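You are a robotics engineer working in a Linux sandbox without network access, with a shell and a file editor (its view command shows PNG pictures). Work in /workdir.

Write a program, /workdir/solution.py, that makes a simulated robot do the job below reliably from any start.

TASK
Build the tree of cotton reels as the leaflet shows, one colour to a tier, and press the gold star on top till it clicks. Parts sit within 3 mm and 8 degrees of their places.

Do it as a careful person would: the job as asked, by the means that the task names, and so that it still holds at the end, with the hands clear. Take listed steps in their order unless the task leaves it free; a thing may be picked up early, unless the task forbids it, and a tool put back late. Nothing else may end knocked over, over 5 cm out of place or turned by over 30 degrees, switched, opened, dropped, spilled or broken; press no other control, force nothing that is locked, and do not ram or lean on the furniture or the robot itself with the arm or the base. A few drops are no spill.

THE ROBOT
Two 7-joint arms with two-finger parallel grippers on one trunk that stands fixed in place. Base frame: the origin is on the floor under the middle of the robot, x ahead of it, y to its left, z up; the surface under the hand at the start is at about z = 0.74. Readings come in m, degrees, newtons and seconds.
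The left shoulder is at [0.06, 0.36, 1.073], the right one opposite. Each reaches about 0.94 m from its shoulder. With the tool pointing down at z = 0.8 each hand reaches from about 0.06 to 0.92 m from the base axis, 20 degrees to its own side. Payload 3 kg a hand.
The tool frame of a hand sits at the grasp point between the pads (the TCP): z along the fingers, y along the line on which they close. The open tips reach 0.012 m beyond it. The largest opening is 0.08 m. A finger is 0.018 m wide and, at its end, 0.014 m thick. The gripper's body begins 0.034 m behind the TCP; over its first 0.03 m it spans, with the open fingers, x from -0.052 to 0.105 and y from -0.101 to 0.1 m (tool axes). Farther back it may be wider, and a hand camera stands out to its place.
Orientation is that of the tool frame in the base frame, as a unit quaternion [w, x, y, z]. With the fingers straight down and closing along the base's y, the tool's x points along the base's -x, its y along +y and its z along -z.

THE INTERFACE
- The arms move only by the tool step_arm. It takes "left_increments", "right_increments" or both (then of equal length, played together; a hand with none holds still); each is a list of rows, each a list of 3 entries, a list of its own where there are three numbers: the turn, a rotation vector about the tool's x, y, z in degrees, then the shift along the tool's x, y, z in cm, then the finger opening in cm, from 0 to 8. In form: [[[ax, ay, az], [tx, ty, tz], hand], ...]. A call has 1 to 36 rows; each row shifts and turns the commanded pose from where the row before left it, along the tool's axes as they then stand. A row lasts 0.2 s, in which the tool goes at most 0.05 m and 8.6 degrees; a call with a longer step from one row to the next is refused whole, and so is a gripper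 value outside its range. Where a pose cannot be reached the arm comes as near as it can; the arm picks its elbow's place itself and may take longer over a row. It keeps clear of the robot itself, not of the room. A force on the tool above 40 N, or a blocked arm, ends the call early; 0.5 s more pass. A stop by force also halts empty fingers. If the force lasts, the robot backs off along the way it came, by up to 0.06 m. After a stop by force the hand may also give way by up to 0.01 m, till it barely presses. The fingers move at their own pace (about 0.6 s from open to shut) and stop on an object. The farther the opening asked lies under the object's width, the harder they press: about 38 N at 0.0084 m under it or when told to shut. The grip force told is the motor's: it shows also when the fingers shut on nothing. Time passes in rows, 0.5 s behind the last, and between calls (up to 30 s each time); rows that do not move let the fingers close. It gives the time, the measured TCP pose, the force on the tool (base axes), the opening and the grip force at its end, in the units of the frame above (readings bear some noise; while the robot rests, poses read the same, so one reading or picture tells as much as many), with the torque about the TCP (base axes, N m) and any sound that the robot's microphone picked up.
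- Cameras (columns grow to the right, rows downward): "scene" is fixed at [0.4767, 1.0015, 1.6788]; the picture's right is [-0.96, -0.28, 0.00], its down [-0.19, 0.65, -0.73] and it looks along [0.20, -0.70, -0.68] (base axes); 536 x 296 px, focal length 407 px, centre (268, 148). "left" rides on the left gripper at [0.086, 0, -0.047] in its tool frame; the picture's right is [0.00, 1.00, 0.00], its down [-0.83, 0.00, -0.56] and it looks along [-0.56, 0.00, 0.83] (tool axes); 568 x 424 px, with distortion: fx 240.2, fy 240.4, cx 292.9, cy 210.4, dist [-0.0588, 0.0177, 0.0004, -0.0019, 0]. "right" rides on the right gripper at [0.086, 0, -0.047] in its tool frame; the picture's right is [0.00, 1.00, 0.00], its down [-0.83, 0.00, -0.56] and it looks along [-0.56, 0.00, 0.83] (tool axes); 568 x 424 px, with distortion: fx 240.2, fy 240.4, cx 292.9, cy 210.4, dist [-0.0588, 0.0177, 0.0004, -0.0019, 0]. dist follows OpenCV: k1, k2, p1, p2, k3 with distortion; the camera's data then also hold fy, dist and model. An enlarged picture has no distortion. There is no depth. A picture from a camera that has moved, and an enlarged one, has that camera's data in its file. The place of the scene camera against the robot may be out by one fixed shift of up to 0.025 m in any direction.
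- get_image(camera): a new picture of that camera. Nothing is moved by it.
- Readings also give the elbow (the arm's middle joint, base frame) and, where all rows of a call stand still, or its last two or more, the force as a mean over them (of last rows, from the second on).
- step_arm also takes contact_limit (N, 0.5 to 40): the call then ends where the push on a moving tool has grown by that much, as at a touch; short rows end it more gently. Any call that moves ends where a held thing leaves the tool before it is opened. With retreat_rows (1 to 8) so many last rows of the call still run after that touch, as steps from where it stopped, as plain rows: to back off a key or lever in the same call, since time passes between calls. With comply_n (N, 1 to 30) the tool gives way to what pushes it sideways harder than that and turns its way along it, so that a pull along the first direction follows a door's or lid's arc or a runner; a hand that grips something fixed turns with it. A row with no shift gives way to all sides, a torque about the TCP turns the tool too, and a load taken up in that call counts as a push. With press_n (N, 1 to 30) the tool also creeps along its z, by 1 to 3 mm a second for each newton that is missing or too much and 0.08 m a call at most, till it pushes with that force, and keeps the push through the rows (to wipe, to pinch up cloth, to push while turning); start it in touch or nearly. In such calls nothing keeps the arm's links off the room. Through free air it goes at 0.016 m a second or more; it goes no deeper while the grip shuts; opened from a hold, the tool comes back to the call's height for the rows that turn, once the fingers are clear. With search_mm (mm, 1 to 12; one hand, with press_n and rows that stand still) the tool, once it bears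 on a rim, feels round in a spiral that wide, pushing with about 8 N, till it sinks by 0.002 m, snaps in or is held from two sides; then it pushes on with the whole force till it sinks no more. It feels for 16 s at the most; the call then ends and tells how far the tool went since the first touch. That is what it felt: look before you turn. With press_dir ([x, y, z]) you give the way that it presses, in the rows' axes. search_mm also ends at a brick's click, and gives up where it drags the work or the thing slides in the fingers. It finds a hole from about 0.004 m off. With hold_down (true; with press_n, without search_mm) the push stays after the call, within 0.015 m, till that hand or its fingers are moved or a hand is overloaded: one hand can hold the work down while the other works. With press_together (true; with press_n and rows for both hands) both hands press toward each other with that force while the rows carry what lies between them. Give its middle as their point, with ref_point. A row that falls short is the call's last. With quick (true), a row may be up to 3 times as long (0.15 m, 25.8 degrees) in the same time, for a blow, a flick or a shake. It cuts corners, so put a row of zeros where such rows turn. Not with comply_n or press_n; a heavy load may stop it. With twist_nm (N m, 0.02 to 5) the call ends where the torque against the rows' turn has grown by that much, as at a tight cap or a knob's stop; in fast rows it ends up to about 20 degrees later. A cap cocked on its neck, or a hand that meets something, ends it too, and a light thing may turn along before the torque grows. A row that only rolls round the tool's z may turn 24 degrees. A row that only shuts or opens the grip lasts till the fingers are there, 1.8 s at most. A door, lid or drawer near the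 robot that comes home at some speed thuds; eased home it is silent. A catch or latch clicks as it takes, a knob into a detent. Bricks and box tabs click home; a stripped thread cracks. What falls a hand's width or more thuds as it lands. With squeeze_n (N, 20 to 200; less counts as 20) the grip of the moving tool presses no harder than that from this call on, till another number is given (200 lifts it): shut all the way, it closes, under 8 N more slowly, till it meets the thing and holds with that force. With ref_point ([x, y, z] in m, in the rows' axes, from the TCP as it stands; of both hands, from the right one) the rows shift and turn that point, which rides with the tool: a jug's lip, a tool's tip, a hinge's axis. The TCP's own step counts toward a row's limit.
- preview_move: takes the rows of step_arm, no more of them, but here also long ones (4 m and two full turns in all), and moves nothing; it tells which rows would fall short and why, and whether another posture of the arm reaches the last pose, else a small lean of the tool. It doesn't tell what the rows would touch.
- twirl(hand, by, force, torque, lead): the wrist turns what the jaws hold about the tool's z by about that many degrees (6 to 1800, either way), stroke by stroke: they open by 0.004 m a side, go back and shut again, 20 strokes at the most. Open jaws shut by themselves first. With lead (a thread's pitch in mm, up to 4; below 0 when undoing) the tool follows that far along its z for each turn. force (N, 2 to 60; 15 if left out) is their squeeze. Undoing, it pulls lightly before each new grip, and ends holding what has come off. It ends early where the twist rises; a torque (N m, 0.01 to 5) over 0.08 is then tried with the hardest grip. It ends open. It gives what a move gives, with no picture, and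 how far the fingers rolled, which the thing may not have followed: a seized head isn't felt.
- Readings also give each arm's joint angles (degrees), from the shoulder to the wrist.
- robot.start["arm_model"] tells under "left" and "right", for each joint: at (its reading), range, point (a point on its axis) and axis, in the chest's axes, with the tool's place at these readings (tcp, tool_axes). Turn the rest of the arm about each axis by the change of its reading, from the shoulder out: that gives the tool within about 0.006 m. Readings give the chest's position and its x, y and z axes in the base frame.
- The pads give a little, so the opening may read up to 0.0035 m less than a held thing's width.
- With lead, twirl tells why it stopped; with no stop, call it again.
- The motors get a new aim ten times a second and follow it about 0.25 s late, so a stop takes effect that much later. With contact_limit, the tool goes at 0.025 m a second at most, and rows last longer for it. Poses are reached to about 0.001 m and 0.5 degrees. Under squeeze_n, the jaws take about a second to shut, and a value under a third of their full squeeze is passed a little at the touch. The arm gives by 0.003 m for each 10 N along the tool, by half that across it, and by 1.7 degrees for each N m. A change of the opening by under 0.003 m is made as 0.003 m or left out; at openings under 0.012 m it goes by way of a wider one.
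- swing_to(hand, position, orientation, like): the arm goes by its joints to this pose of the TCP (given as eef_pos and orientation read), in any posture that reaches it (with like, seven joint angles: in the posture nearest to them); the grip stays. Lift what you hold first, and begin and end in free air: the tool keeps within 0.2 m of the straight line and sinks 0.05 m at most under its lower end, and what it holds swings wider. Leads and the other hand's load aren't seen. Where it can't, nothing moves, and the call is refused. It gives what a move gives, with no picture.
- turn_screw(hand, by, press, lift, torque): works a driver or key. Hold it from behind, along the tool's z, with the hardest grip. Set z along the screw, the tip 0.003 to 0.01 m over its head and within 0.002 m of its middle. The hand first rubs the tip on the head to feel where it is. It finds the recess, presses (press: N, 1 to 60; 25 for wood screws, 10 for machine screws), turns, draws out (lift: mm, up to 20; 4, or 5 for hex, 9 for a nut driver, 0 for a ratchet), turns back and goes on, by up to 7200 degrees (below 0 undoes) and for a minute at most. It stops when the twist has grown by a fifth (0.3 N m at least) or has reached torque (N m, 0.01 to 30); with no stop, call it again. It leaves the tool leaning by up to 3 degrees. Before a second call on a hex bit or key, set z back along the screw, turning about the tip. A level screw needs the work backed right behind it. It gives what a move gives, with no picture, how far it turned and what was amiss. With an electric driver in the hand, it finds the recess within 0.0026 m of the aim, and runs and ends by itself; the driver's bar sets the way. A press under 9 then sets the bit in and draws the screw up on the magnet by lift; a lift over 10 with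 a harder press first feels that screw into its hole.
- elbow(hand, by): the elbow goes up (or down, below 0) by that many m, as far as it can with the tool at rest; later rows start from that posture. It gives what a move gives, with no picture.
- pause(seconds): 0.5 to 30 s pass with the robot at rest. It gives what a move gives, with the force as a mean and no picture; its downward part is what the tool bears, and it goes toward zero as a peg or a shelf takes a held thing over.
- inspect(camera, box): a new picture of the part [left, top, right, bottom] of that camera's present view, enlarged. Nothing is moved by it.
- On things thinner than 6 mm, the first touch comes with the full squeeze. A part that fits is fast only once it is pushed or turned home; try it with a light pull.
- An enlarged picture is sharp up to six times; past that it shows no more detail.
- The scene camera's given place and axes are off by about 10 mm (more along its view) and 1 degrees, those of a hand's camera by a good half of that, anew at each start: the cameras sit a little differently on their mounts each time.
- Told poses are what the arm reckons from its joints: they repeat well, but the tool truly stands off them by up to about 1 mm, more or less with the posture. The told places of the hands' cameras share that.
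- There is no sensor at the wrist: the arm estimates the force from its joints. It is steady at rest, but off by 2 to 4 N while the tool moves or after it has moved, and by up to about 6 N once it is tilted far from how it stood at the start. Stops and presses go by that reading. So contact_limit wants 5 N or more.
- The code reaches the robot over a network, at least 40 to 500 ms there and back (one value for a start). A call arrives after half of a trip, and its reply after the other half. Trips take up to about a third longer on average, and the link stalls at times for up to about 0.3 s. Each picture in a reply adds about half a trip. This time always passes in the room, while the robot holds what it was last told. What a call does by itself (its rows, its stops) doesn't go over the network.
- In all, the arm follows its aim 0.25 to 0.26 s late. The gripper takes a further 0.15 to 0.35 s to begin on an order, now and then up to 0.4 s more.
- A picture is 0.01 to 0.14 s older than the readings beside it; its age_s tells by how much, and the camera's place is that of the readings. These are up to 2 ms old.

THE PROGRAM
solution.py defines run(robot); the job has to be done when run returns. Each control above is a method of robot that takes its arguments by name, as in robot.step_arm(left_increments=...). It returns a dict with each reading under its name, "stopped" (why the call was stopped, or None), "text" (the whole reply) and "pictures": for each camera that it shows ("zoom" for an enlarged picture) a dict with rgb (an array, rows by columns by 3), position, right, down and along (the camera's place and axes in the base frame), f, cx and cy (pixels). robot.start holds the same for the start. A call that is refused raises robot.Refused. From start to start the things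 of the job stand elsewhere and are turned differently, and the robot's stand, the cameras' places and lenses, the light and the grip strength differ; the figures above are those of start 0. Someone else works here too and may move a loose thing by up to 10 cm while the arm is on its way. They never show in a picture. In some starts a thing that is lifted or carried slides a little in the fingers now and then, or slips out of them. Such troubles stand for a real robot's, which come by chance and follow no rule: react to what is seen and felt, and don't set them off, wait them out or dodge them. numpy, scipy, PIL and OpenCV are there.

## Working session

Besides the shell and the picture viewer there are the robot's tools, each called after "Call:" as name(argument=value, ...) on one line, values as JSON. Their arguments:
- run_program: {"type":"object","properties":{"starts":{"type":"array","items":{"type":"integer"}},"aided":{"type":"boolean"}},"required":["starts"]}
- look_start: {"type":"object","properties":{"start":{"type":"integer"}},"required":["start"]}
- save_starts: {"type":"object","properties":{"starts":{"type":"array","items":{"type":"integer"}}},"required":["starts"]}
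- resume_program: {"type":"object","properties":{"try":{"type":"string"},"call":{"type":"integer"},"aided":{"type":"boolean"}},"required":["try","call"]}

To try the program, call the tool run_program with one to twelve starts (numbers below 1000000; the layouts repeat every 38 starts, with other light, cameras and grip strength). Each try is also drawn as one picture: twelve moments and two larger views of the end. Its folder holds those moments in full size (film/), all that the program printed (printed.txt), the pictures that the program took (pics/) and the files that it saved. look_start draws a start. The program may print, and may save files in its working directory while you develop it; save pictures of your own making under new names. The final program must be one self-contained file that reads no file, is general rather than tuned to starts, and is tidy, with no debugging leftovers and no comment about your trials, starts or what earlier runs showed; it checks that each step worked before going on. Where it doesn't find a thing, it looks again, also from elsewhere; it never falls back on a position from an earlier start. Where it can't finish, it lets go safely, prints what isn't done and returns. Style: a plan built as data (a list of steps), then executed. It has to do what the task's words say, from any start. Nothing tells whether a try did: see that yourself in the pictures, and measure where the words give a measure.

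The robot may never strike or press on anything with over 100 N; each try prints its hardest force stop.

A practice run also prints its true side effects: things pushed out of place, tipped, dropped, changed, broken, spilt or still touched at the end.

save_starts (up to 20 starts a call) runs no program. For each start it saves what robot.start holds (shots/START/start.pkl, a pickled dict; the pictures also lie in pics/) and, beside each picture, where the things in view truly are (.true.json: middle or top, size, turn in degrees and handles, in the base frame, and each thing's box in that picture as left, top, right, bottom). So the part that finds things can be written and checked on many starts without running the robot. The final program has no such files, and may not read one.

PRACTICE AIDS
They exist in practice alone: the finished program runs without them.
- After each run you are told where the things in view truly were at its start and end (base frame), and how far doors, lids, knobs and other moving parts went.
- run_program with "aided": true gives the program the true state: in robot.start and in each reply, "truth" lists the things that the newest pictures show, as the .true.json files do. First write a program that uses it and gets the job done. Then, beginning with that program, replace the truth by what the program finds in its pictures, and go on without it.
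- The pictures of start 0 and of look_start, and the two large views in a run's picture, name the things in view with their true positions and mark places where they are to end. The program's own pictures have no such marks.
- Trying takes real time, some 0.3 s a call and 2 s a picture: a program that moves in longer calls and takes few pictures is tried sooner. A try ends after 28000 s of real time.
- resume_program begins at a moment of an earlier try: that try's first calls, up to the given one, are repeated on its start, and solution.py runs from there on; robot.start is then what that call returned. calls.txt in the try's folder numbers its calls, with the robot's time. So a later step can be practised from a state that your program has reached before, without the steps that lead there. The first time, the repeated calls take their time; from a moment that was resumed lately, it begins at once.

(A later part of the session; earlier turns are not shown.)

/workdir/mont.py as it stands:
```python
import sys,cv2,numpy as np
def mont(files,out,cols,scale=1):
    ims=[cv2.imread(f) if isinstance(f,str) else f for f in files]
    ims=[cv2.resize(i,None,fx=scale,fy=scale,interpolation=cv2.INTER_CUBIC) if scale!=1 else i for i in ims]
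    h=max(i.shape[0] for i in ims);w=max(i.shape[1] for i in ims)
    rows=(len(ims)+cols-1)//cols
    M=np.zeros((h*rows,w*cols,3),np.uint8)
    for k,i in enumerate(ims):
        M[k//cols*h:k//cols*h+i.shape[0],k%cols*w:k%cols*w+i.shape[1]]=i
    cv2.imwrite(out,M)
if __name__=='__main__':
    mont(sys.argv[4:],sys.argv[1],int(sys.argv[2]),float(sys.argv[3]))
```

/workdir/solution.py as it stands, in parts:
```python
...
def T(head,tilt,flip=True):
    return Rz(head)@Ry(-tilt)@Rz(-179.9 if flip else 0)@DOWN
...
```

Call:
run_program(starts=[0])

```text
start 0: the program ran to its end; ended at 24 s after 28 calls; force stops 0; side effects: none; picture: runs/005_start0/film.png
truly, at the start (base frame, m): tree base middle [0.747, 0.12, 0.779], turned -90.0 degrees; green cotton reel middle [0.596, 0.406, 0.762], turned -48.0 degrees; green cotton reel middle [0.599, 0.329, 0.762], turned -31.0 degrees; green cotton reel middle [0.598, 0.182, 0.762], turned 24.0 degrees; green cotton reel middle [0.672, 0.399, 0.762], turned 56.0 degrees; green cotton reel middle [0.679, 0.333, 0.762], turned 87.0 degrees; green cotton reel middle [0.599, 0.254, 0.762], turned 155.0 degrees; green cotton reel middle [0.734, 0.387, 0.762], turned 168.0 degrees; large round tier middle [0.869, 0.325, 0.772], turned -67.0 degrees; red cotton reel middle [0.625, -0.202, 0.762], turned -94.0 degrees; red cotton reel middle [0.604, -0.118, 0.762], turned -91.0 degrees; red cotton reel middle [0.599, 0.052, 0.762], turned -26.0 degrees; red cotton reel middle [0.657, -0.153, 0.762], turned -2.0 degrees; red cotton reel middle [0.598, -0.02, 0.762], turned 53.0 degrees; small round tier middle [0.878, -0.033, 0.772], turned -76.0 degrees; white cotton reel middle [0.773, -0.083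, 0.762], turned 122.0 degrees
truly, at the end (base frame, m): tree base middle [0.747, 0.12, 0.779], turned -90.0 degrees; green cotton reel middle [0.596, 0.406, 0.762], turned -48.0 degrees; green cotton reel middle [0.599, 0.329, 0.762], turned -31.0 degrees; green cotton reel middle [0.598, 0.182, 0.762], turned 24.0 degrees; green cotton reel middle [0.672, 0.399, 0.762], turned 56.0 degrees; green cotton reel middle [0.679, 0.333, 0.762], turned 87.0 degrees; green cotton reel middle [0.599, 0.254, 0.762], turned 155.0 degrees; green cotton reel middle [0.734, 0.387, 0.762], turned 168.0 degrees; large round tier middle [0.869, 0.325, 0.772], turned -67.0 degrees; red cotton reel middle [0.625, -0.202, 0.762], turned -94.0 degrees; red cotton reel middle [0.604, -0.118, 0.762], turned -91.0 degrees; red cotton reel middle [0.599, 0.052, 0.762], turned -26.0 degrees; red cotton reel middle [0.657, -0.153, 0.762], turned -2.0 degrees; red cotton reel middle [0.598, -0.02, 0.762], turned 53.0 degrees; small round tier middle [0.878, -0.033, 0.772], turned -76.0 degrees; white cotton reel middle [0.773, -0.083, 0.762], turned 122.0 degrees
ght hand would fall short', 'pictures']
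0.897 -0.175 0.78 30 right hand would fall short: row 1, 2, 3, 4, 5, 6, 7, 8, 9, 10 (row 1: joint 7 at its end (1 is at the shoulder); short by 0.037 m and 4.0 degrees; another posture of the arm reaches the last pose) ['stopped', 'text', 'right hand would fall short', 'pictures']
move right [ 0.878 -0.033  0.86 ] -> [0.6211, -0.0498, 0.9998] [1.7, 0.2, -1.3] 0.0319 None 21.4 []
clock: 21.4
left_eef_pos: [0.4996, 0.3997, 1.1]
left_orientation: [0.002, 0.705, 0.709, -0.002]
left_force: [0.4, 0.4, -0.8]
left_wrist_torque: [0.01, 0.16, -0.03]
left_gripper_width: 0.08
left_grasp_force: 0.1
left_joint angles: [-0.8, -19.7, -4.1, 135.2, -1.3, 64.5, -93.8]
left_elbow: [0.031, 0.3662, 1.398]
right_eef_pos: [0.6211, -0.0498, 0.9998]
right_orientation: [0.0, 0.903, 0.431, 0.0]
right_force: [1.7, 0.2, -1.3]
right_wrist_torque: [0.04, 0.11, 0.03]
right_gripper_width: 0.0319
right_grasp_force: 0.1
right_joint angles: [85.7, 92.9, -108.7, 96.6, 90.7, 108.9, 118.6]
right_elbow: [0.1621, -0.0499, 1.084]
right hand out of reach, approached as far as the arm can: row 1 (row 1: joint 7 at its end (1 is at the shoulder); short by 0.037 m and 6.0 degrees)
right joints allow a turn about the tool's z of: [0.0, -320.0]
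chest position: [-0.0001, 0.0001, 1.0731]
chest axes: [[1.0, 0.0, 0.0], [0.0, 1.0, 0.0], [0.0, 0.0, 1.0]]
move right [ 0.92  -0.033  0.86 ] -> [0.6218, -0.0495, 0.9987] [0.5, 0.0, -0.9] 0.0319 None 22.9 []
clock: 22.9
left_eef_pos: [0.4996, 0.3997, 1.1]
left_orientation: [0.002, 0.705, 0.709, -0.002]
left_force: [0.5, 0.3, -0.9]
left_wrist_torque: [0.0, 0.17, -0.03]
left_gripper_width: 0.08
left_grasp_force: 0.1
left_joint angles: [-0.8, -19.7, -4.1, 135.2, -1.3, 64.5, -93.8]
left_elbow: [0.031, 0.3662, 1.398]
right_eef_pos: [0.6218, -0.0495, 0.9987]
right_orientation: [0.0, 0.903, 0.431, 0.0]
right_force: [0.5, 0.0, -0.9]
right_wrist_torque: [0.02, -0.05, 0.02]
right_gripper_width: 0.0319
right_grasp_force: 0.0
right_joint angles: [85.6, 92.8, -108.5, 96.5, 90.8, 108.7, 118.7]
right_elbow: [0.162, -0.0499, 1.0832]
right hand out of reach, approached as far as the arm can: row 1 (row 1: joint 7 at its end (1 is at the shoulder); short by 0.035 m and 6.0 degrees)
right joints allow a turn about the tool's z of: [0.0, -320.0]
chest position: [-0.0001, 0.0001, 1.0731]
chest axes: [[1.0, 0.0, 0.0], [0.0, 1.0, 0.0], [0.0, 0.0, 1.0]]
move right [ 0.75 -0.1   0.95] -> [0.6217, -0.0488, 0.9974] [0.8, -1.4, -0.4] 0.0319 None 23.8 []
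```

```bash
cd /workdir; R=runs/005_start0; python3 mont.py v/a.png 3 1 $R/h0.png $R/h1.png $R/h2.png $R/h0z.png $R/h1z.png $R/h2z.png; head -12 $R/printed.txt
```

```text
move right [ 0.62 -0.05  1.  ] -> [0.6195, -0.0494, 0.9996] [2.0, -0.5, -0.9] 0.0319 None 1.4 []
move left [0.59 0.2  1.12] -> [0.59, 0.1988, 1.1207] [-1.7, 1.5, 0.1] 0.08 None 4.5 []
move left [0.59 0.2  1.1 ] -> [0.59, 0.2001, 1.0995] [-0.6, 1.1, -1.7] 0.08 None 6.5 []
move right [ 0.62 -0.05  1.  ] -> [0.6203, -0.0501, 1.0] [0.8, -0.3, -2.4] 0.0319 None 10.2 []
move right [ 0.62 -0.05  1.  ] -> [0.6202, -0.051, 0.9998] [-0.5, -0.1, -0.4] 0.0319 None 13.6 []
move right [ 0.62 -0.05  1.  ] -> [0.6202, -0.0511, 0.9998] [-0.2, 0.6, 0.2] 0.0319 None 14.6 []
move left [0.5 0.4 1.1] -> [0.4996, 0.3998, 1.1002] [0.8, -2.0, -1.0] 0.08 None 17.3 []
move right [ 0.75 -0.1   0.95] -> [0.6209, -0.0499, 0.9999] [1.6, 0.2, -1.1] 0.0319 None 18.9 []
clock: 18.9
left_eef_pos: [0.4995, 0.3996, 1.1]
left_orientation: [0.001, 0.705, 0.709, -0.001]
left_force: [0.4, 0.2, -0.8]
```

View /workdir/v/a.png

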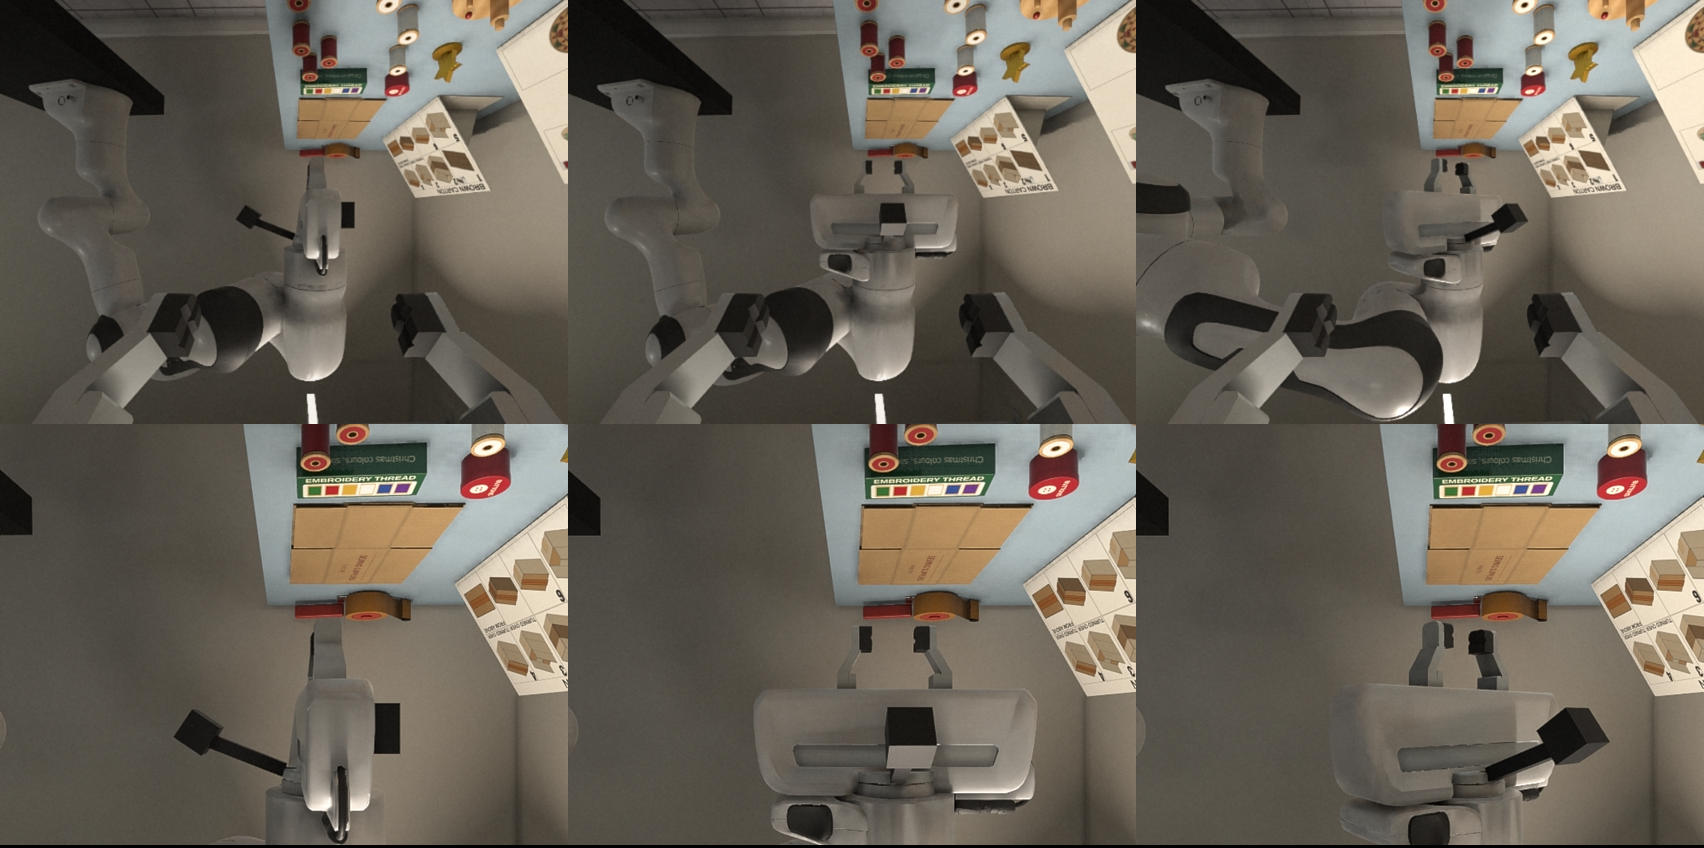

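```bash
cd /workdir; cat > lib1.py <<'E'
import numpy as np, cv2, pickle
from scipy.spatial.transform import Rotation as Rot
def Rq(q): return Rot.from_quat([q[1],q[2],q[3],q[0]]).as_matrix()
DOWN=np.diag([-1.,1,-1])
def Rz(a): return Rot.from_euler('z',a,degrees=True).as_matrix()
def Ry(a): return Rot.from_euler('y',a,degrees=True).as_matrix()
def ori(yaw,tilt): return Rz(yaw)@Ry(-tilt)@DOWN
class A:
    def __init__(s,robot):
        s.r=robot; s.last=robot.start; s.g={'left':8,'right':8}; s.yt={'left':(0,0),'right':(0,0)}
    def pose(s,h): return np.array(s.last[h+'_eef_pos']),Rq(s.last[h+'_orientation'])
    def rows(s,h,p,yaw=None,tilt=None,g=None,step=0.04,n=None):
        p0,R0=s.pose(h); y0,t0=s.yt[h]
        yaw=y0 if yaw is None else yaw; tilt=t0 if tilt is None else tilt
        if g is not None:s.g[h]=g
        d=np.array(p)-p0
        if n is None:n=int(max(1,np.ceil(np.linalg.norm(d)/step),np.ceil(np.hypot(yaw-y0,tilt-t0)/7.5)))
        rows=[];Rc=R0
        for i in range(1,n+1):
            R=ori(y0+(yaw-y0)*i/n,t0+(tilt-t0)*i/n)
            rows.append([list(Rot.from_matrix(Rc.T@R).as_rotvec(degrees=True)),list(Rc.T@d/n*100),s.g[h]])
            Rc=R
        s.yt[h]=(yaw,tilt)
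        return rows
    def show(s,h,tag=''):
        p,R=s.pose(h); e=Rot.from_matrix(R@ori(*s.yt[h]).T).as_rotvec(degrees=True)
        print(tag,h,p,'rot',e.round(2),'F',s.last[h+'_force'],'w',s.last[h+'_gripper_width'],s.last[h+'_grasp_force'],s.last['stopped'],s.last['clock'],[l for l in s.last['text'].split('\n') if not l.startswith(('left_','right_','clock','chest','left joints','right joints'))])
    def move(s,h,p,yaw=None,tilt=None,g=None,step=0.04,n=None,**kw):
        rows=s.rows(h,p,yaw,tilt,g,step,n)
        for i in range(0,len(rows),36):
            s.last=s.r.step_arm(**{h+'_increments':rows[i:i+36]},**kw)
        s.show(h,'move %s'%np.round(p,4))
        return s.last
    def raw(s,h,rows,**kw):
        s.last=s.r.step_arm(**{h+'_increments':rows},**kw); s.show(h,'raw %s'%rows[0]); return s.last
    def keep(s,name,pic):
        cv2.imwrite(name+'.png',pic['rgb'][...,::-1]); pickle.dump((pic,{k:v for k,v in s.last.items() if k!='pictures'}),open(name+'.pkl','wb'))
    def img(s,cam,name):
        r=s.r.get_image(camera=cam); s.keep(name,r['pictures'][cam]); return r['pictures'][cam]
    def zoom(s,cam,box,name):
        r=s.r.inspect(camera=cam,box=[int(b) for b in box]); s.keep(name,r['pictures']['zoom']); return r['pictures']['zoom']
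    def aim(s,h,target,dist,yaw,tilt):
        R=ori(yaw,tilt); cam=np.array(target)-dist*(R@np.array([-0.56,0,0.83]))
        return s.move(h,cam-R@np.array([0.086,0,-0.047]),yaw,tilt)
    def zoomat(s,h,P,rad,name):
        p,R=s.pose(h); c=p+R@np.array([0.086,0,-0.047]); C=R@np.array([[0,1,0],[-.827,0,-.562],[-.562,0,.827]]).T
        q=C.T@(np.array(P)-c); u=292+240*q[0]/q[2]; v=210+240*q[1]/q[2]; r=240*rad/q[2]
        return s.zoom(h,[max(0,u-r*1.34),max(0,v-r),min(568,u+r*1.34),min(424,v+r)],name)
E
cat lib1.py > solution.py; cat >> solution.py <<'E'
def run(robot):
    a=A(robot)
    B=[0.747,0.12,0.76]
    a.move('right',[0.5,-0.35,1.05])
    for i,(d,y,t) in enumerate([(0.25,0,0),(0.25,0,-25),(0.25,60,-15),(0.25,-60,-15),(0.25,-110,-25),(0.25,-170,-30),(0.25,-60,-34),(0.33,0,0),(0.25,0,20),(0.19,0,-10)]):
        a.aim('left',B,d,y,t)
        a.img('left','b%d'%i); a.zoomat('left',B,0.095,'bz%d'%i)
    a.zoomat('left',[0.671,0.12,0.77],0.02,'peg'); a.zoomat('left',[0.747,0.12,0.80],0.03,'post')
    p=a.pose('left')[0]
    for k in range(3): a.raw('left',[[[0,0,0],[0,0,0],8]])
    for k in range(4): a.raw('left',[[[0,0,0],[0.05,0,0],8]])
    for k in range(4): a.raw('left',[[[0,0,0],[-0.05,0,0],8]])
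    for k in range(4): a.raw('left',[[[0,0,0],[0,0.02,0],8]])
    for k in range(4): a.raw('left',[[[0,0,0],[0,-0.1,0],8]])
    for k in range(4): a.move('left',p)
    for k in range(3): a.move('left',p+[0,0,0.02],step=0.005)
    L=[0.869,0.325,0.746]
    for i,(d,y,t) in enumerate([(0.2,0,0),(0.2,-50,-15),(0.2,20,15)]):
        a.aim('left',L,d,y,t); a.zoomat('left',[0.869,0.325,0.76],0.08,'lz%d'%i)
    G=[0.599,0.329,0.77]
    for i,(d,y,t) in enumerate([(0.2,0,0),(0.2,0,-30),(0.2,-90,15)]):
        a.aim('left',G,d,y,t); a.zoomat('left',G,0.035,'gz%d'%i); a.img('left','g%d'%i)
    a.move('left',[0.5,0.4,1.05],0,0)
    S=[0.897,-0.175,0.77]
    a.move('right',[0.6,-0.2,1.0])
    for i,(d,y,t) in enumerate([(0.25,0,0),(0.22,0,20),(0.22,50,5),(0.22,-40,10),(0.3,0,-5)]):
        a.aim('right',S,d,y,t); a.zoomat('right',S,0.045,'sz%d'%i); a.zoomat('right',[0.878,-0.033,0.76],0.07,'tz%d'%i); a.img('right','s%d'%i)
    a.move('right',[0.7,-0.15,0.95],90,0)
    a.move('right',[0.7,-0.15,0.95],195,-20)
    for x,y,z,t in [(0.878,-0.033,0.783,25),(0.878,-0.033,0.783,30),(0.878,-0.033,0.783,35),(0.878,-0.033,0.783,45),(0.899,-0.04,0.783,35),(0.899,-0.04,0.783,45),(0.89,-0.04,0.783,45),(0.897,-0.175,0.78,20),(0.897,-0.175,0.78,30)]:
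        yt=a.yt['right']; rows=a.rows('right',[x,y,z],200,-t); a.yt['right']=yt
        r=robot.preview_move(right_increments=rows)
        print(x,y,z,t,r['text'])
    a.move('right',[0.878,-0.033,0.86],202,-35)
    print(a.last['text'])
    a.img('right','t0'); a.img('scene','t0s')
    a.move('right',[0.92,-0.033,0.86],202,-45)
    print(a.last['text'])
    a.move('right',[0.897,-0.175,0.86],195,-30); a.img('right','t1'); a.zoomat('right',S,0.045,'sz5')
    a.move('right',[0.75,-0.1,0.95])
E
```

```text
(no output)
```

Call:
run_program(starts=[0], aided=true)

```text
start 0: the program crashed; ended at 9 s after 11 calls; force stops 0; side effects: none; picture: runs/006_start0/film.png
truly, at the start (base frame, m): tree base middle [0.747, 0.12, 0.779], turned -90.0 degrees; green cotton reel middle [0.596, 0.406, 0.762], turned -48.0 degrees; green cotton reel middle [0.599, 0.329, 0.762], turned -31.0 degrees; green cotton reel middle [0.598, 0.182, 0.762], turned 24.0 degrees; green cotton reel middle [0.672, 0.399, 0.762], turned 56.0 degrees; green cotton reel middle [0.679, 0.333, 0.762], turned 87.0 degrees; green cotton reel middle [0.599, 0.254, 0.762], turned 155.0 degrees; green cotton reel middle [0.734, 0.387, 0.762], turned 168.0 degrees; large round tier middle [0.869, 0.325, 0.772], turned -67.0 degrees; red cotton reel middle [0.625, -0.202, 0.762], turned -94.0 degrees; red cotton reel middle [0.604, -0.118, 0.762], turned -91.0 degrees; red cotton reel middle [0.599, 0.052, 0.762], turned -26.0 degrees; red cotton reel middle [0.657, -0.153, 0.762], turned -2.0 degrees; red cotton reel middle [0.598, -0.02, 0.762], turned 53.0 degrees; small round tier middle [0.878, -0.033, 0.772], turned -76.0 degrees; white cotton reel middle [0.773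, -0.083, 0.762], turned 122.0 degrees
truly, at the end (base frame, m): tree base middle [0.747, 0.12, 0.779], turned -90.0 degrees; green cotton reel middle [0.596, 0.406, 0.762], turned -48.0 degrees; green cotton reel middle [0.599, 0.329, 0.762], turned -31.0 degrees; green cotton reel middle [0.598, 0.182, 0.762], turned 24.0 degrees; green cotton reel middle [0.672, 0.399, 0.762], turned 56.0 degrees; green cotton reel middle [0.679, 0.333, 0.762], turned 87.0 degrees; green cotton reel middle [0.599, 0.254, 0.762], turned 155.0 degrees; green cotton reel middle [0.734, 0.387, 0.762], turned 168.0 degrees; large round tier middle [0.869, 0.325, 0.772], turned -67.0 degrees; red cotton reel middle [0.625, -0.202, 0.762], turned -94.0 degrees; red cotton reel middle [0.604, -0.118, 0.762], turned -91.0 degrees; red cotton reel middle [0.599, 0.052, 0.762], turned -26.0 degrees; red cotton reel middle [0.657, -0.153, 0.762], turned -2.0 degrees; red cotton reel middle [0.598, -0.02, 0.762], turned 53.0 degrees; small round tier middle [0.878, -0.033, 0.772], turned -76.0 degrees; white cotton reel middle [0.773, -0.083, 0.762], turned 122.0 degrees
move [ 0.5  -0.35  1.05] right [ 0.4993 -0.3504  1.0497] rot [ 0.23 -0.11  0.11] F [0.1, 0.3, 1.4] w 0.08 0.1 None 1.8 []
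move [0.693  0.12   0.9205] left [0.6923 0.1204 0.9203] rot [ 0.11  0.23 -0.11] F [-1.1, 0.6, -1.4] w 0.08 0.1 None 4.3 []
move [0.7659 0.12   0.9283] left [0.7512 0.1213 0.9273] rot [-0.2  -5.19  0.16] F [0.9, 1.1, -0.6] w 0.08 0.0 None 6.5 ['left hand out of reach, approached as far as the arm can: row 4 (row 4: the arm is stretched; short by 0.015 m and 5.0 degrees)']
move [0.7417 0.1108 0.929 ] left [0.7506 0.1202 0.9272] rot [ -2.93   4.55 -59.23] F [0.3, 0.0, -1.0] w 0.08 0.1 None 8.0 ['left hand out of reach, approached as far as the arm can: row 1 (row 1: the arm is stretched; short by 0.001 m and 7.0 degrees)']
Traceback (most recent call last):
  File "solution.py", line 54, in run
    a.aim('left',B,d,y,t)
    ~~~~~^^^^^^^^^^^^^^^^
  File "solution.py", line 44, in aim
    return s.move(h,cam-R@np.array([0.086,0,-0.047]),yaw,tilt)
           ~~~~~~^^^^^^^^^^^^^^^^^^^^^^^^^^^^^^^^^^^^^^^^^^^^^
  File "solution.py", line 31, in move
    s.last=s.r.step_arm(**{h+'_increments':rows[i:i+36]},**kw)
           ~~~~~~~~~~~~^^^^^^^^^^^^^^^^^^^^^^^^^^^^^^^^^^^^^^^
Refused: row 1 steps farther than a row can; nothing moved
```

```bash
cd /workdir; python3 - <<'E'
s=open('lib1.py').read()
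s=s.replace("class A:","""SH={'left':np.array([0.06,0.36,1.073]),'right':np.array([0.06,-0.36,1.073])}
def reach(h,p,yaw,tilt):
    R=ori(yaw,tilt); z=R[:,2]; w=np.array(p)-0.207*z; d=SH[h]-w; u=d-z*(d@z); u/=np.linalg.norm(u)
    a=np.degrees(np.arctan2(u@R[:,1],u@R[:,0]))
    head=np.degrees(np.arctan2(p[1]-SH[h][1],p[0]-SH[h][0]))
    a=yaw-head+(a-(yaw-head)+180)%360-180
    return round(float(np.linalg.norm(d-0.088*u)),4),round(float(a if h=='left' else -a),1)
class A:
    def cur(s,h):
        p,R=s.pose(h); y,t,r=Rot.from_matrix(R@DOWN).as_euler('ZYX',degrees=True)
        e=np.degrees(np.arctan2(p[1]-SH[h][1],p[0]-SH[h][0]))+s.last[h+'_joint angles'][6]*(1 if h=='left' else -1)
        return e+(y-e+180)%360-180,-t""")
s=s.replace("y0,t0=s.yt[h]\n        yaw=y0 if yaw is None else yaw; tilt=t0 if tilt is None else tilt","y0,t0=s.cur(h)\n        yaw=s.yt[h][0] if yaw is None else yaw; tilt=s.yt[h][1] if tilt is None else tilt")
s=s.replace("print(tag,h,p,","print(tag,h,p,reach(h,p,*s.cur(h)),s.last[h+'_joint angles'][3::3],")
s=s.replace("        return s.move(h,cam-R@np.array([0.086,0,-0.047]),yaw,tilt)","        p=cam-R@np.array([0.086,0,-0.047])\n        while reach(h,p,yaw,tilt)[0]>0.70: p[:2]+=0.01*(SH[h]-p)[:2]\n        return s.move(h,p,yaw,tilt)")
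open('lib1.py','w').write(s)
t=open('solution.py').read()
t=t[t.index('def run'):].replace("(0.25,0,-25),(0.25,60,-15)","(0.25,0,-15),(0.25,50,-10)").replace("(0.25,-60,-34)","(0.25,-90,-34)")
open('solution.py','w').write(s+t)
E
```

```text
(no output)
```

Call:
run_program(starts=[0], aided=true)

```text
start 0: the program ran to its end; ended at 112 s after 115 calls; force stops 0; side effects: none; picture: runs/007_start0/film.png
truly, at the start (base frame, m): tree base middle [0.747, 0.12, 0.779], turned -90.0 degrees; green cotton reel middle [0.596, 0.406, 0.762], turned -48.0 degrees; green cotton reel middle [0.599, 0.329, 0.762], turned -31.0 degrees; green cotton reel middle [0.598, 0.182, 0.762], turned 24.0 degrees; green cotton reel middle [0.672, 0.399, 0.762], turned 56.0 degrees; green cotton reel middle [0.679, 0.333, 0.762], turned 87.0 degrees; green cotton reel middle [0.599, 0.254, 0.762], turned 155.0 degrees; green cotton reel middle [0.734, 0.387, 0.762], turned 168.0 degrees; large round tier middle [0.869, 0.325, 0.772], turned -67.0 degrees; red cotton reel middle [0.625, -0.202, 0.762], turned -94.0 degrees; red cotton reel middle [0.604, -0.118, 0.762], turned -91.0 degrees; red cotton reel middle [0.599, 0.052, 0.762], turned -26.0 degrees; red cotton reel middle [0.657, -0.153, 0.762], turned -2.0 degrees; red cotton reel middle [0.598, -0.02, 0.762], turned 53.0 degrees; small round tier middle [0.878, -0.033, 0.772], turned -76.0 degrees; white cotton reel middle [0.773, -0.083, 0.762], turned 122.0 degrees
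truly, at the end (base frame, m): tree base middle [0.747, 0.12, 0.779], turned -90.0 degrees; green cotton reel middle [0.596, 0.406, 0.762], turned -48.0 degrees; green cotton reel middle [0.599, 0.329, 0.762], turned -31.0 degrees; green cotton reel middle [0.598, 0.182, 0.762], turned 24.0 degrees; green cotton reel middle [0.672, 0.399, 0.762], turned 56.0 degrees; green cotton reel middle [0.679, 0.333, 0.762], turned 87.0 degrees; green cotton reel middle [0.599, 0.254, 0.762], turned 155.0 degrees; green cotton reel middle [0.734, 0.387, 0.762], turned 168.0 degrees; large round tier middle [0.869, 0.325, 0.772], turned -67.0 degrees; red cotton reel middle [0.625, -0.202, 0.762], turned -94.0 degrees; red cotton reel middle [0.604, -0.118, 0.762], turned -91.0 degrees; red cotton reel middle [0.599, 0.052, 0.762], turned -26.0 degrees; red cotton reel middle [0.657, -0.153, 0.762], turned -2.0 degrees; red cotton reel middle [0.598, -0.02, 0.762], turned 53.0 degrees; small round tier middle [0.878, -0.033, 0.772], turned -76.0 degrees; white cotton reel middle [0.773, -0.083, 0.762], turned 122.0 degrees
0.878 -0.033  0.86 ] right [ 0.8777 -0.0326  0.8594] (0.6964, -180.0) [53.6, -162.3] rot [ 0.1   0.03 -0.08] F [2.2, -0.1, -1.2] w 0.08 0.0 None 104.8 []
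clock: 104.8
left_eef_pos: [0.5006, 0.3998, 1.0505]
left_orientation: [-0.004, 0.0, 1.0, 0.0]
left_force: [2.0, 0.4, -1.5]
left_wrist_torque: [-0.01, 0.27, 0.13]
left_gripper_width: 0.08
left_grasp_force: 0.0
left_joint angles: [-40.3, -19.8, 33.5, 139.4, 12.6, 58.3, -15.1]
left_elbow: [0.0571, 0.2981, 1.394]
right_eef_pos: [0.8777, -0.0326, 0.8594]
right_orientation: [-0.058, 0.936, 0.181, 0.295]
right_force: [2.2, -0.1, -1.2]
right_wrist_torque: [0.07, 0.19, 0.13]
right_gripper_width: 0.08
right_grasp_force: 0.0
right_joint angles: [7.2, 70.9, 25.7, 53.6, -39.4, 26.4, -162.3]
right_elbow: [0.3761, -0.2841, 1.1058]
right joints allow a turn about the tool's z of: [320.0, -50.0]
chest position: [0.0, 0.0002, 1.0731]
chest axes: [[1.0, 0.0001, -0.0001], [-0.0001, 1.0, 0.0], [0.0001, 0.0, 1.0]]
move [ 0.92  -0.033  0.86 ] right [ 0.9131 -0.0337  0.8597] (0.7179, -181.7) [29.8, -170.9] rot [-0.43  1.51  0.03] F [0.8, 0.2, -1.0] w 0.08 0.1 None 106.6 ['right hand out of reach, approached as far as the arm can: row 2 (row 2: the arm is stretched; short by 0.007 m and 2.0 degrees)']
clock: 106.6
left_eef_pos: [0.5006, 0.3998, 1.0505]
left_orientation: [-0.004, 0.0, 1.0, 0.0]
left_force: [1.5, -0.3, -2.7]
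left_wrist_torque: [0.06, 0.27, 0.1]
left_gripper_width: 0.08
left_grasp_force: 0.0
left_joint angles: [-40.3, -19.8, 33.5, 139.4, 12.6, 58.4, -15.1]
left_elbow: [0.0571, 0.2981, 1.394]
right_eef_pos: [0.9131, -0.0337, 0.8597]
right_orientation: [-0.072, 0.912, 0.177, 0.363]
right_force: [0.8, 0.2, -1.0]
right_wrist_torque: [0.04, 0.04, 0.09]
right_gripper_width: 0.08
right_grasp_force: 0.1
right_joint angles: [11.9, 85.4, 27.6, 29.8, -36.3, 25.1, -170.9]
right_elbow: [0.3661, -0.256, 1.0261]
right hand out of reach, approached as far as the arm can: row 2 (row 2: the arm is stretched; short by 0.007 m and 2.0 degrees)
right joints allow a turn about the tool's z of: [300.0, -40.0]
chest position: [0.0, 0.0002, 1.0731]
chest axes: [[1.0, 0.0, -0.0001], [0.0, 1.0, -0.0001], [0.0001, 0.0001, 1.0]]
move [ 0.897 -0.175  0.86 ] right [ 0.8975 -0.1735  0.8608] (0.6827, -183.1) [61.5, -165.2] rot [-0.05 -0.04 -0.15] F [-0.4, 0.3, -0.9] w 0.08 0.0 None 108.9 []
move [ 0.75 -0.1   0.95] right [ 0.7501 -0.1005  0.9499] (0.5581, -172.9) [102.5, -144.1] rot [-0.08 -0.04 -0.04] F [-0.4, -0.6, -2.9] w 0.08 0.0 None 111.9 []
```

```bash
cd /workdir; R=runs/007_start0; grep -v '^left_\|^right_\|^chest\|^clock' $R/printed.txt | cut -c1-230; python3 mont.py v/a.png 4 0.8 $R/bz{0,1,2,3,4,5,6,7,8,9}.png $R/peg.png $R/post.png $R/lz{0,1,2}.png $R/gz0.png;  python3 mont.py v/b.png 4 0.8 $R/gz{1,2}.png $R/sz{0,1,2,3,4,5}.png $R/tz{0,1,2,3}.png $R/t0.png $R/t1.png $R/t0s.png $R/s4.png
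```

```text
move [ 0.5  -0.35  1.05] right [ 0.4993 -0.3504  1.0497] (0.3961, 1.1) [140.6, 3.0] rot [ 0.23 -0.11  0.11] F [0.1, 0.3, 1.4] w 0.08 0.1 None 1.8 []
move [0.693  0.12   0.9205] left [0.6931 0.12   0.9204] (0.5924, 20.6) [96.1, 24.9] rot [ 0.11  0.23 -0.11] F [-1.3, 0.6, -1.4] w 0.08 0.1 None 4.3 []
move [0.7364 0.12   0.929 ] left [0.7355 0.1211 0.9302] (0.6854, 19.0) [62.2, 20.5] rot [-0.13 -0.3  -0.1 ] F [1.1, 0.8, 0.3] w 0.08 0.0 None 6.7 []
move [0.7307 0.1006 0.9274] left [0.7313 0.0995 0.9262] (0.6478, 69.7) [78.3, 66.2] rot [-0.11  0.21  0.14] F [-1.2, 1.6, 0.4] w 0.08 0.1 None 10.1 []
move [0.7417 0.1292 0.929 ] left [0.7422 0.1293 0.9293] (0.6797, -40.2) [65.0, -31.2] rot [ 0.23 -0.01  0.08] F [-0.3, 0.2, 0.3] w 0.08 0.2 None 14.4 []
move [0.7405 0.1022 0.9283] left [0.7404 0.1025 0.9284] (0.6476, -84.6) [76.4, -66.3] rot [0.08 0.24 0.04] F [1.3, 0.7, 0.6] w 0.08 0.1 None 17.0 []
move [0.714  0.1142 0.926 ] left [0.7134 0.1141 0.9257] (0.5295, -141.6) [107.5, -103.1] rot [ 0.09 -0.6  -0.37] F [1.4, -0.5, 1.1] w 0.08 0.1 None 20.1 []
move [0.7333 0.0807 0.9233] left [0.7337 0.0809 0.9236] (0.6978, -64.7) [52.3, -51.3] rot [-0.44  0.35  0.53] F [0.5, -0.1, -0.6] w 0.08 0.0 None 23.6 []
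move [0.6482 0.12   0.9869] left [0.6489 0.1205 0.9868] (0.5605, 22.1) [104.9, 25.2] rot [-0.11 -0.11  0.  ] F [0.2, 0.7, -1.5] w 0.08 0.1 None 27.5 []
move [0.6414 0.12   0.8924] left [0.641  0.1208 0.8928] (0.4795, 26.0) [122.5, 44.8] rot [ 0.15 -0.15 -0.21] F [2.4, -1.1, -0.7] w 0.08 0.0 None 29.5 []
move [0.7461 0.12   0.8726] left [0.7458 0.1201 0.8718] (0.6756, 18.5) [66.8, 22.0] rot [ 0.1   0.44 -0.12] F [-1.7, 0.1, -1.3] w 0.08 0.0 None 31.8 []
raw [[0, 0, 0], [0, 0, 0], 8] left [0.7461 0.1201 0.8718] (0.6751, 18.6) [67.2, 22.1] rot [ 0.22  0.21 -0.13] F [-1.6, 1.6, -0.8] w 0.08 0.0 None 33.8 []
raw [[0, 0, 0], [0, 0, 0], 8] left [0.7461 0.1201 0.8718] (0.6751, 18.6) [67.2, 22.1] rot [ 0.22  0.21 -0.13] F [-1.6, 1.6, -0.9] w 0.08 0.1 None 34.7 []
raw [[0, 0, 0], [0, 0, 0], 8] left [0.7461 0.1201 0.8718] (0.6751, 18.6) [67.2, 22.1] rot [ 0.22  0.21 -0.13] F [-1.7, 1.6, -0.8] w 0.08 0.1 None 35.6 []
raw [[0, 0, 0], [0.05, 0, 0], 8] left [0.7461 0.1201 0.8718] (0.6751, 18.6) [67.2, 22.1] rot [ 0.22  0.21 -0.13] F [-1.7, 1.6, -0.8] w 0.08 0.1 None 36.5 []
raw [[0, 0, 0], [0.05, 0, 0], 8] left [0.7451 0.1196 0.8718] (0.6743, 18.6) [67.6, 22.2] rot [ 0.22  0.21 -0.13] F [-0.4, 2.6, -1.3] w 0.08 0.0 None 37.3 []
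raw [[0, 0, 0], [0.05, 0, 0], 8] left [0.7451 0.1196 0.8717] (0.6743, 18.6) [67.6, 22.2] rot [ 0.22  0.21 -0.13] F [-0.5, 2.5, -1.3] w 0.08 0.1 None 38.2 []
raw [[0, 0, 0], [0.05, 0, 0], 8] left [0.744  0.1193 0.8729] (0.6734, 18.7) [68.0, 22.2] rot [ 0.22  0.21 -0.13] F [0.1, 3.1, -1.8] w 0.08 0.1 None 39.1 []
raw [[0, 0, 0], [-0.05, 0, 0], 8] left [0.7439 0.1193 0.8728] (0.6733, 18.7) [67.9, 22.2] rot [ 0.22  0.21 -0.13] F [0.2, 3.1, -1.9] w 0.08 0.0 None 40.0 []
raw [[0, 0, 0], [-0.05, 0, 0], 8] left [0.7451 0.12   0.8727] (0.6742, 18.6) [67.6, 22.2] rot [ 0.22  0.21 -0.13] F [-1.2, 3.1, -1.5] w 0.08 0.1 None 40.9 []
raw [[0, 0, 0], [-0.05, 0, 0], 8] left [0.7451 0.12   0.8728] (0.6742, 18.6) [67.6, 22.2] rot [ 0.22  0.21 -0.13] F [-1.2, 3.2, -1.6] w 0.08 0.0 None 41.7 []
raw [[0, 0, 0], [-0.05, 0, 0], 8] left [0.746  0.1199 0.8717] (0.675, 18.6) [67.2, 22.1] rot [ 0.22  0.21 -0.13] F [-0.6, 0.6, -1.1] w 0.08 0.2 None 42.6 []
raw [[0, 0, 0], [0, 0.02, 0], 8] left [0.7459 0.1199 0.8718] (0.6749, 18.6) [67.2, 22.1] rot [ 0.22  0.21 -0.13] F [-0.7, 0.6, -1.0] w 0.08 0.2 None 43.5 []
raw [[0, 0, 0], [0, 0.02, 0], 8] left [0.7459 0.1199 0.8718] (0.6749, 18.6) [67.2, 22.1] rot [ 0.22  0.21 -0.13] F [-0.6, 0.6, -1.1] w 0.08 0.0 None 44.4 []
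raw [[0, 0, 0], [0, 0.02, 0], 8] left [0.7459 0.1199 0.8718] (0.6749, 18.6) [67.2, 22.1] rot [ 0.22  0.21 -0.13] F [-0.6, 0.5, -1.1] w 0.08 0.0 None 45.2 []
raw [[0, 0, 0], [0, 0.02, 0], 8] left [0.7459 0.1199 0.8718] (0.6749, 18.6) [67.2, 22.1] rot [ 0.22  0.21 -0.13] F [-0.7, 0.6, -1.0] w 0.08 0.1 None 46.1 []
raw [[0, 0, 0], [0, -0.1, 0], 8] left [0.7459 0.1199 0.8718] (0.6749, 18.6) [67.2, 22.1] rot [ 0.22  0.21 -0.13] F [-0.7, 0.6, -1.2] w 0.08 0.2 None 47.0 []
raw [[0, 0, 0], [0, -0.1, 0], 8] left [0.7463 0.1192 0.8718] (0.6755, 18.6) [66.9, 22.2] rot [ 0.22  0.21 -0.13] F [-0.2, 0.8, -0.8] w 0.08 0.0 None 47.9 []
raw [[0, 0, 0], [0, -0.1, 0], 8] left [0.746  0.1176 0.8718] (0.6758, 18.7) [66.9, 22.3] rot [ 0.22  0.21 -0.13] F [-0.6, 1.8, -0.3] w 0.08 0.0 None 48.8 []
raw [[0, 0, 0], [0, -0.1, 0], 8] left [0.746  0.1165 0.8722] (0.6761, 18.8) [66.6, 22.3] rot [ 0.22  0.21 -0.13] F [-0.3, 2.5, -0.5] w 0.08 0.0 None 49.7 []
move [0.7458 0.1201 0.8718] left [0.7454 0.1197 0.8716] (0.674, 19.0) [68.0, 22.3] rot [-0.31  0.1   0.37] F [0.0, -1.3, -2.4] w 0.08 0.1 None 50.6 []
move [0.7458 0.1201 0.8718] left [0.7464 0.1208 0.8717] (0.6734, 18.6) [67.8, 22.2] rot [ 0.34 -0.24 -0.03] F [-0.6, 0.1, -1.2] w 0.08 0.1 None 51.4 []
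move [0.7458 0.1201 0.8718] left [0.7455 0.1202 0.8718] (0.6741, 18.5) [68.0, 21.8] rot [-0.24  0.1  -0.09] F [-0.8, 0.3, -1.7] w 0.08 0.1 None 52.3 []
move [0.7458 0.1201 0.8718] left [0.746  0.1194 0.8719] (0.6752, 18.7) [67.1, 22.2] rot [ 0.23  0.21 -0.02] F [0.4, 0.3, -0.3] w 0.08 0.1 None 53.4 []
move [0.7458 0.1201 0.8918] left [0.746  0.1207 0.892 ] (0.6735, 18.6) [68.1, 22.0] rot [-0.24 -0.36 -0.09] F [-0.3, -0.4, -1.2] w 0.08 0.1 None 55.0 []
move [0.7458 0.1201 0.8918] left [0.7454 0.1205 0.8921] (0.6751, 18.6) [67.2, 22.1] rot [ 0.22  0.21 -0.13] F [0.3, 0.6, 0.1] w 0.08 0.0 None 55.9 []
move [0.7458 0.1201 0.8918] left [0.7466 0.1199 0.8919] (0.6759, 19.2) [67.2, 22.3] rot [-0.3   0.1   0.49] F [0.1, 2.4, -0.2] w 0.08 0.0 None 56.8 []
move [0.843 0.325 0.865] left [0.8438 0.3244 0.8652] (0.6958, 2.1) [56.1, 5.3] rot [ 0.11 -0.23 -0.46] F [0.1, 0.6, -0.1] w 0.08 0.1 None 58.6 []
move [0.8024 0.324  0.8677] left [0.8021 0.3246 0.8684] (0.6946, -45.2) [56.0, -37.5] rot [0.02 0.32 0.16] F [-1.0, -0.3, -0.7] w 0.08 0.1 None 61.0 []
move [0.8165 0.3059 0.8542] left [0.8167 0.3049 0.8548] (0.6252, 27.2) [86.2, 33.8] rot [-0.05 -0.3   0.2 ] F [0.4, 0.1, 0.9] w 0.08 0.0 None 64.2 []
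move [0.573 0.329 0.889] left [0.5731 0.3299 0.8883] (0.4261, 3.2) [134.8, 6.2] rot [ 0.11 -0.11 -0.11] F [2.9, -1.0, 0.5] w 0.08 0.1 None 66.6 []
move [0.636  0.329  0.8861] left [0.6357 0.3292 0.8871] (0.6049, 2.9) [92.4, 5.5] rot [ 0.19  0.02 -0.17] F [0.6, 1.4, 0.9] w 0.08 0.0 None 68.8 []
move [0.599  0.3849 0.8782] left [0.5997 0.3843 0.8775] (0.4577, -98.0) [128.4, -103.1] rot [-0.29 -0.17 -0.06] F [-2.3, 0.0, 0.7] w 0.08 0.1 None 72.9 []
move [0.5  0.4  1.05] left [0.5001 0.3994 1.051 ] (0.4006, -4.9) [139.5, -15.1] rot [0.   0.34 0.23] F [1.4, 2.6, -1.1] w 0.08 0.1 None 76.8 []
move [ 0.6 -0.2  1. ] right [ 0.5999 -0.1995  0.9997] (0.4941, 16.6) [120.4, 16.8] rot [-0.11  0.11  0.  ] F [1.2, -0.5, -1.4] w 0.08 0.0 None 78.5 []
move [ 0.8197 -0.1805  0.9305] right [ 0.8195 -0.1802  0.9325] (0.6961, 13.3) [55.8, 13.3] rot [0.   0.11 0.  ] F [1.7, -0.4, -1.7] w 0.08 0.2 None 80.4 []
move [ 0.8157 -0.175   0.8847] right [ 0.8163 -0.176   0.8844] (0.6264, 16.1) [85.9, 19.0] rot [ 0.13 -0.28 -0.09] F [0.0, 0.4, 2.5] w 0.08 0.0 None 82.5 []
move [ 0.8417 -0.2168  0.9018] right [ 0.8415 -0.2164  0.9014] (0.6932, -40.4) [57.4, -37.6] rot [0.19 0.03 0.01] F [-1.7, 1.3, -1.2] w 0.08 0.1 None 85.4 []
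move [ 0.8352 -0.1408  0.8971] right [ 0.8347 -0.1409  0.8964] (0.6975, 58.1) [54.7, 58.7] rot [-0.32 -0.14  0.06] F [0.8, -1.9, -0.2] w 0.08 0.1 None 90.1 []
move [ 0.795  -0.1841  0.9784] right [ 0.7963 -0.1842  0.9781] (0.6985, 13.2) [54.6, 13.4] rot [0.12 0.39 0.11] F [0.3, 1.2, -1.5] w 0.08 0.0 None 93.0 []
move [ 0.7  -0.15  0.95] right [ 0.6994 -0.1495  0.9507] (0.5911, -71.6) [96.5, -65.4] rot [ 0.16 -0.16 -0.16] F [0.1, -1.2, -1.6] w 0.08 0.1 None 97.3 []
move [ 0.7  -0.15  0.95] right [ 0.6999 -0.1498  0.9495] (0.5219, -176.6) [112.7, -155.8] rot [-0.33 -0.03  0.12] F [-0.3, -0.1, -2.1] w 0.08 0.0 None 101.1 []
0.878 -0.033 0.783 25 right hand would fall short: row 7 (row 7: the arm is stretched; short by 0.01 m and 0.0 degrees; no clear posture reaches the last pose from here)
0.878 -0.033 0.783 30 every row is in reach
0.878 -0.033 0.783 35 every row is in reach
0.878 -0.033 0.783 45 every row is in reach
0.899 -0.04 0.783 35 right hand would fall short: row 8 (row 8: the arm is stretched; short by 0.01 m and 1.0 degrees; no clear posture reaches the last pose from here)
0.899 -0.04 0.783 45 every row is in reach
0.89 -0.04 0.783 45 every row is in reach
0.897 -0.175 0.78 20 every row is in reach
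0.897 -0.175 0.78 30 every row is in reach
move [ 0.878 -0.033  0.86 ] right [ 0.8777 -0.0326  0.8594] (0.6964, -180.0) [53.6, -162.3] rot [ 0.1   0.03 -0.08] F [2.2, -0.1, -1.2] w 0.08 0.0 None 104.8 []
right joints allow a turn about the tool's z of: [320.0, -50.0]
move [ 0.92  -0.033  0.86 ] right [ 0.9131 -0.0337  0.8597] (0.7179, -181.7) [29.8, -170.9] rot [-0.43  1.51  0.03] F [0.8, 0.2, -1.0] w 0.08 0.1 None 106.6 ['right hand out of reach, approached as far as the arm can: row 2 (row 2
right hand out of reach, approached as far as the arm can: row 2 (row 2: the arm is stretched; short by 0.007 m and 2.0 degrees)
right joints allow a turn about the tool's z of: [300.0, -40.0]
move [ 0.897 -0.175  0.86 ] right [ 0.8975 -0.1735  0.8608] (0.6827, -183.1) [61.5, -165.2] rot [-0.05 -0.04 -0.15] F [-0.4, 0.3, -0.9] w 0.08 0.0 None 108.9 []
move [ 0.75 -0.1   0.95] right [ 0.7501 -0.1005  0.9499] (0.5581, -172.9) [102.5, -144.1] rot [-0.08 -0.04 -0.04] F [-0.4, -0.6, -2.9] w 0.08 0.0 None 111.9 []
```

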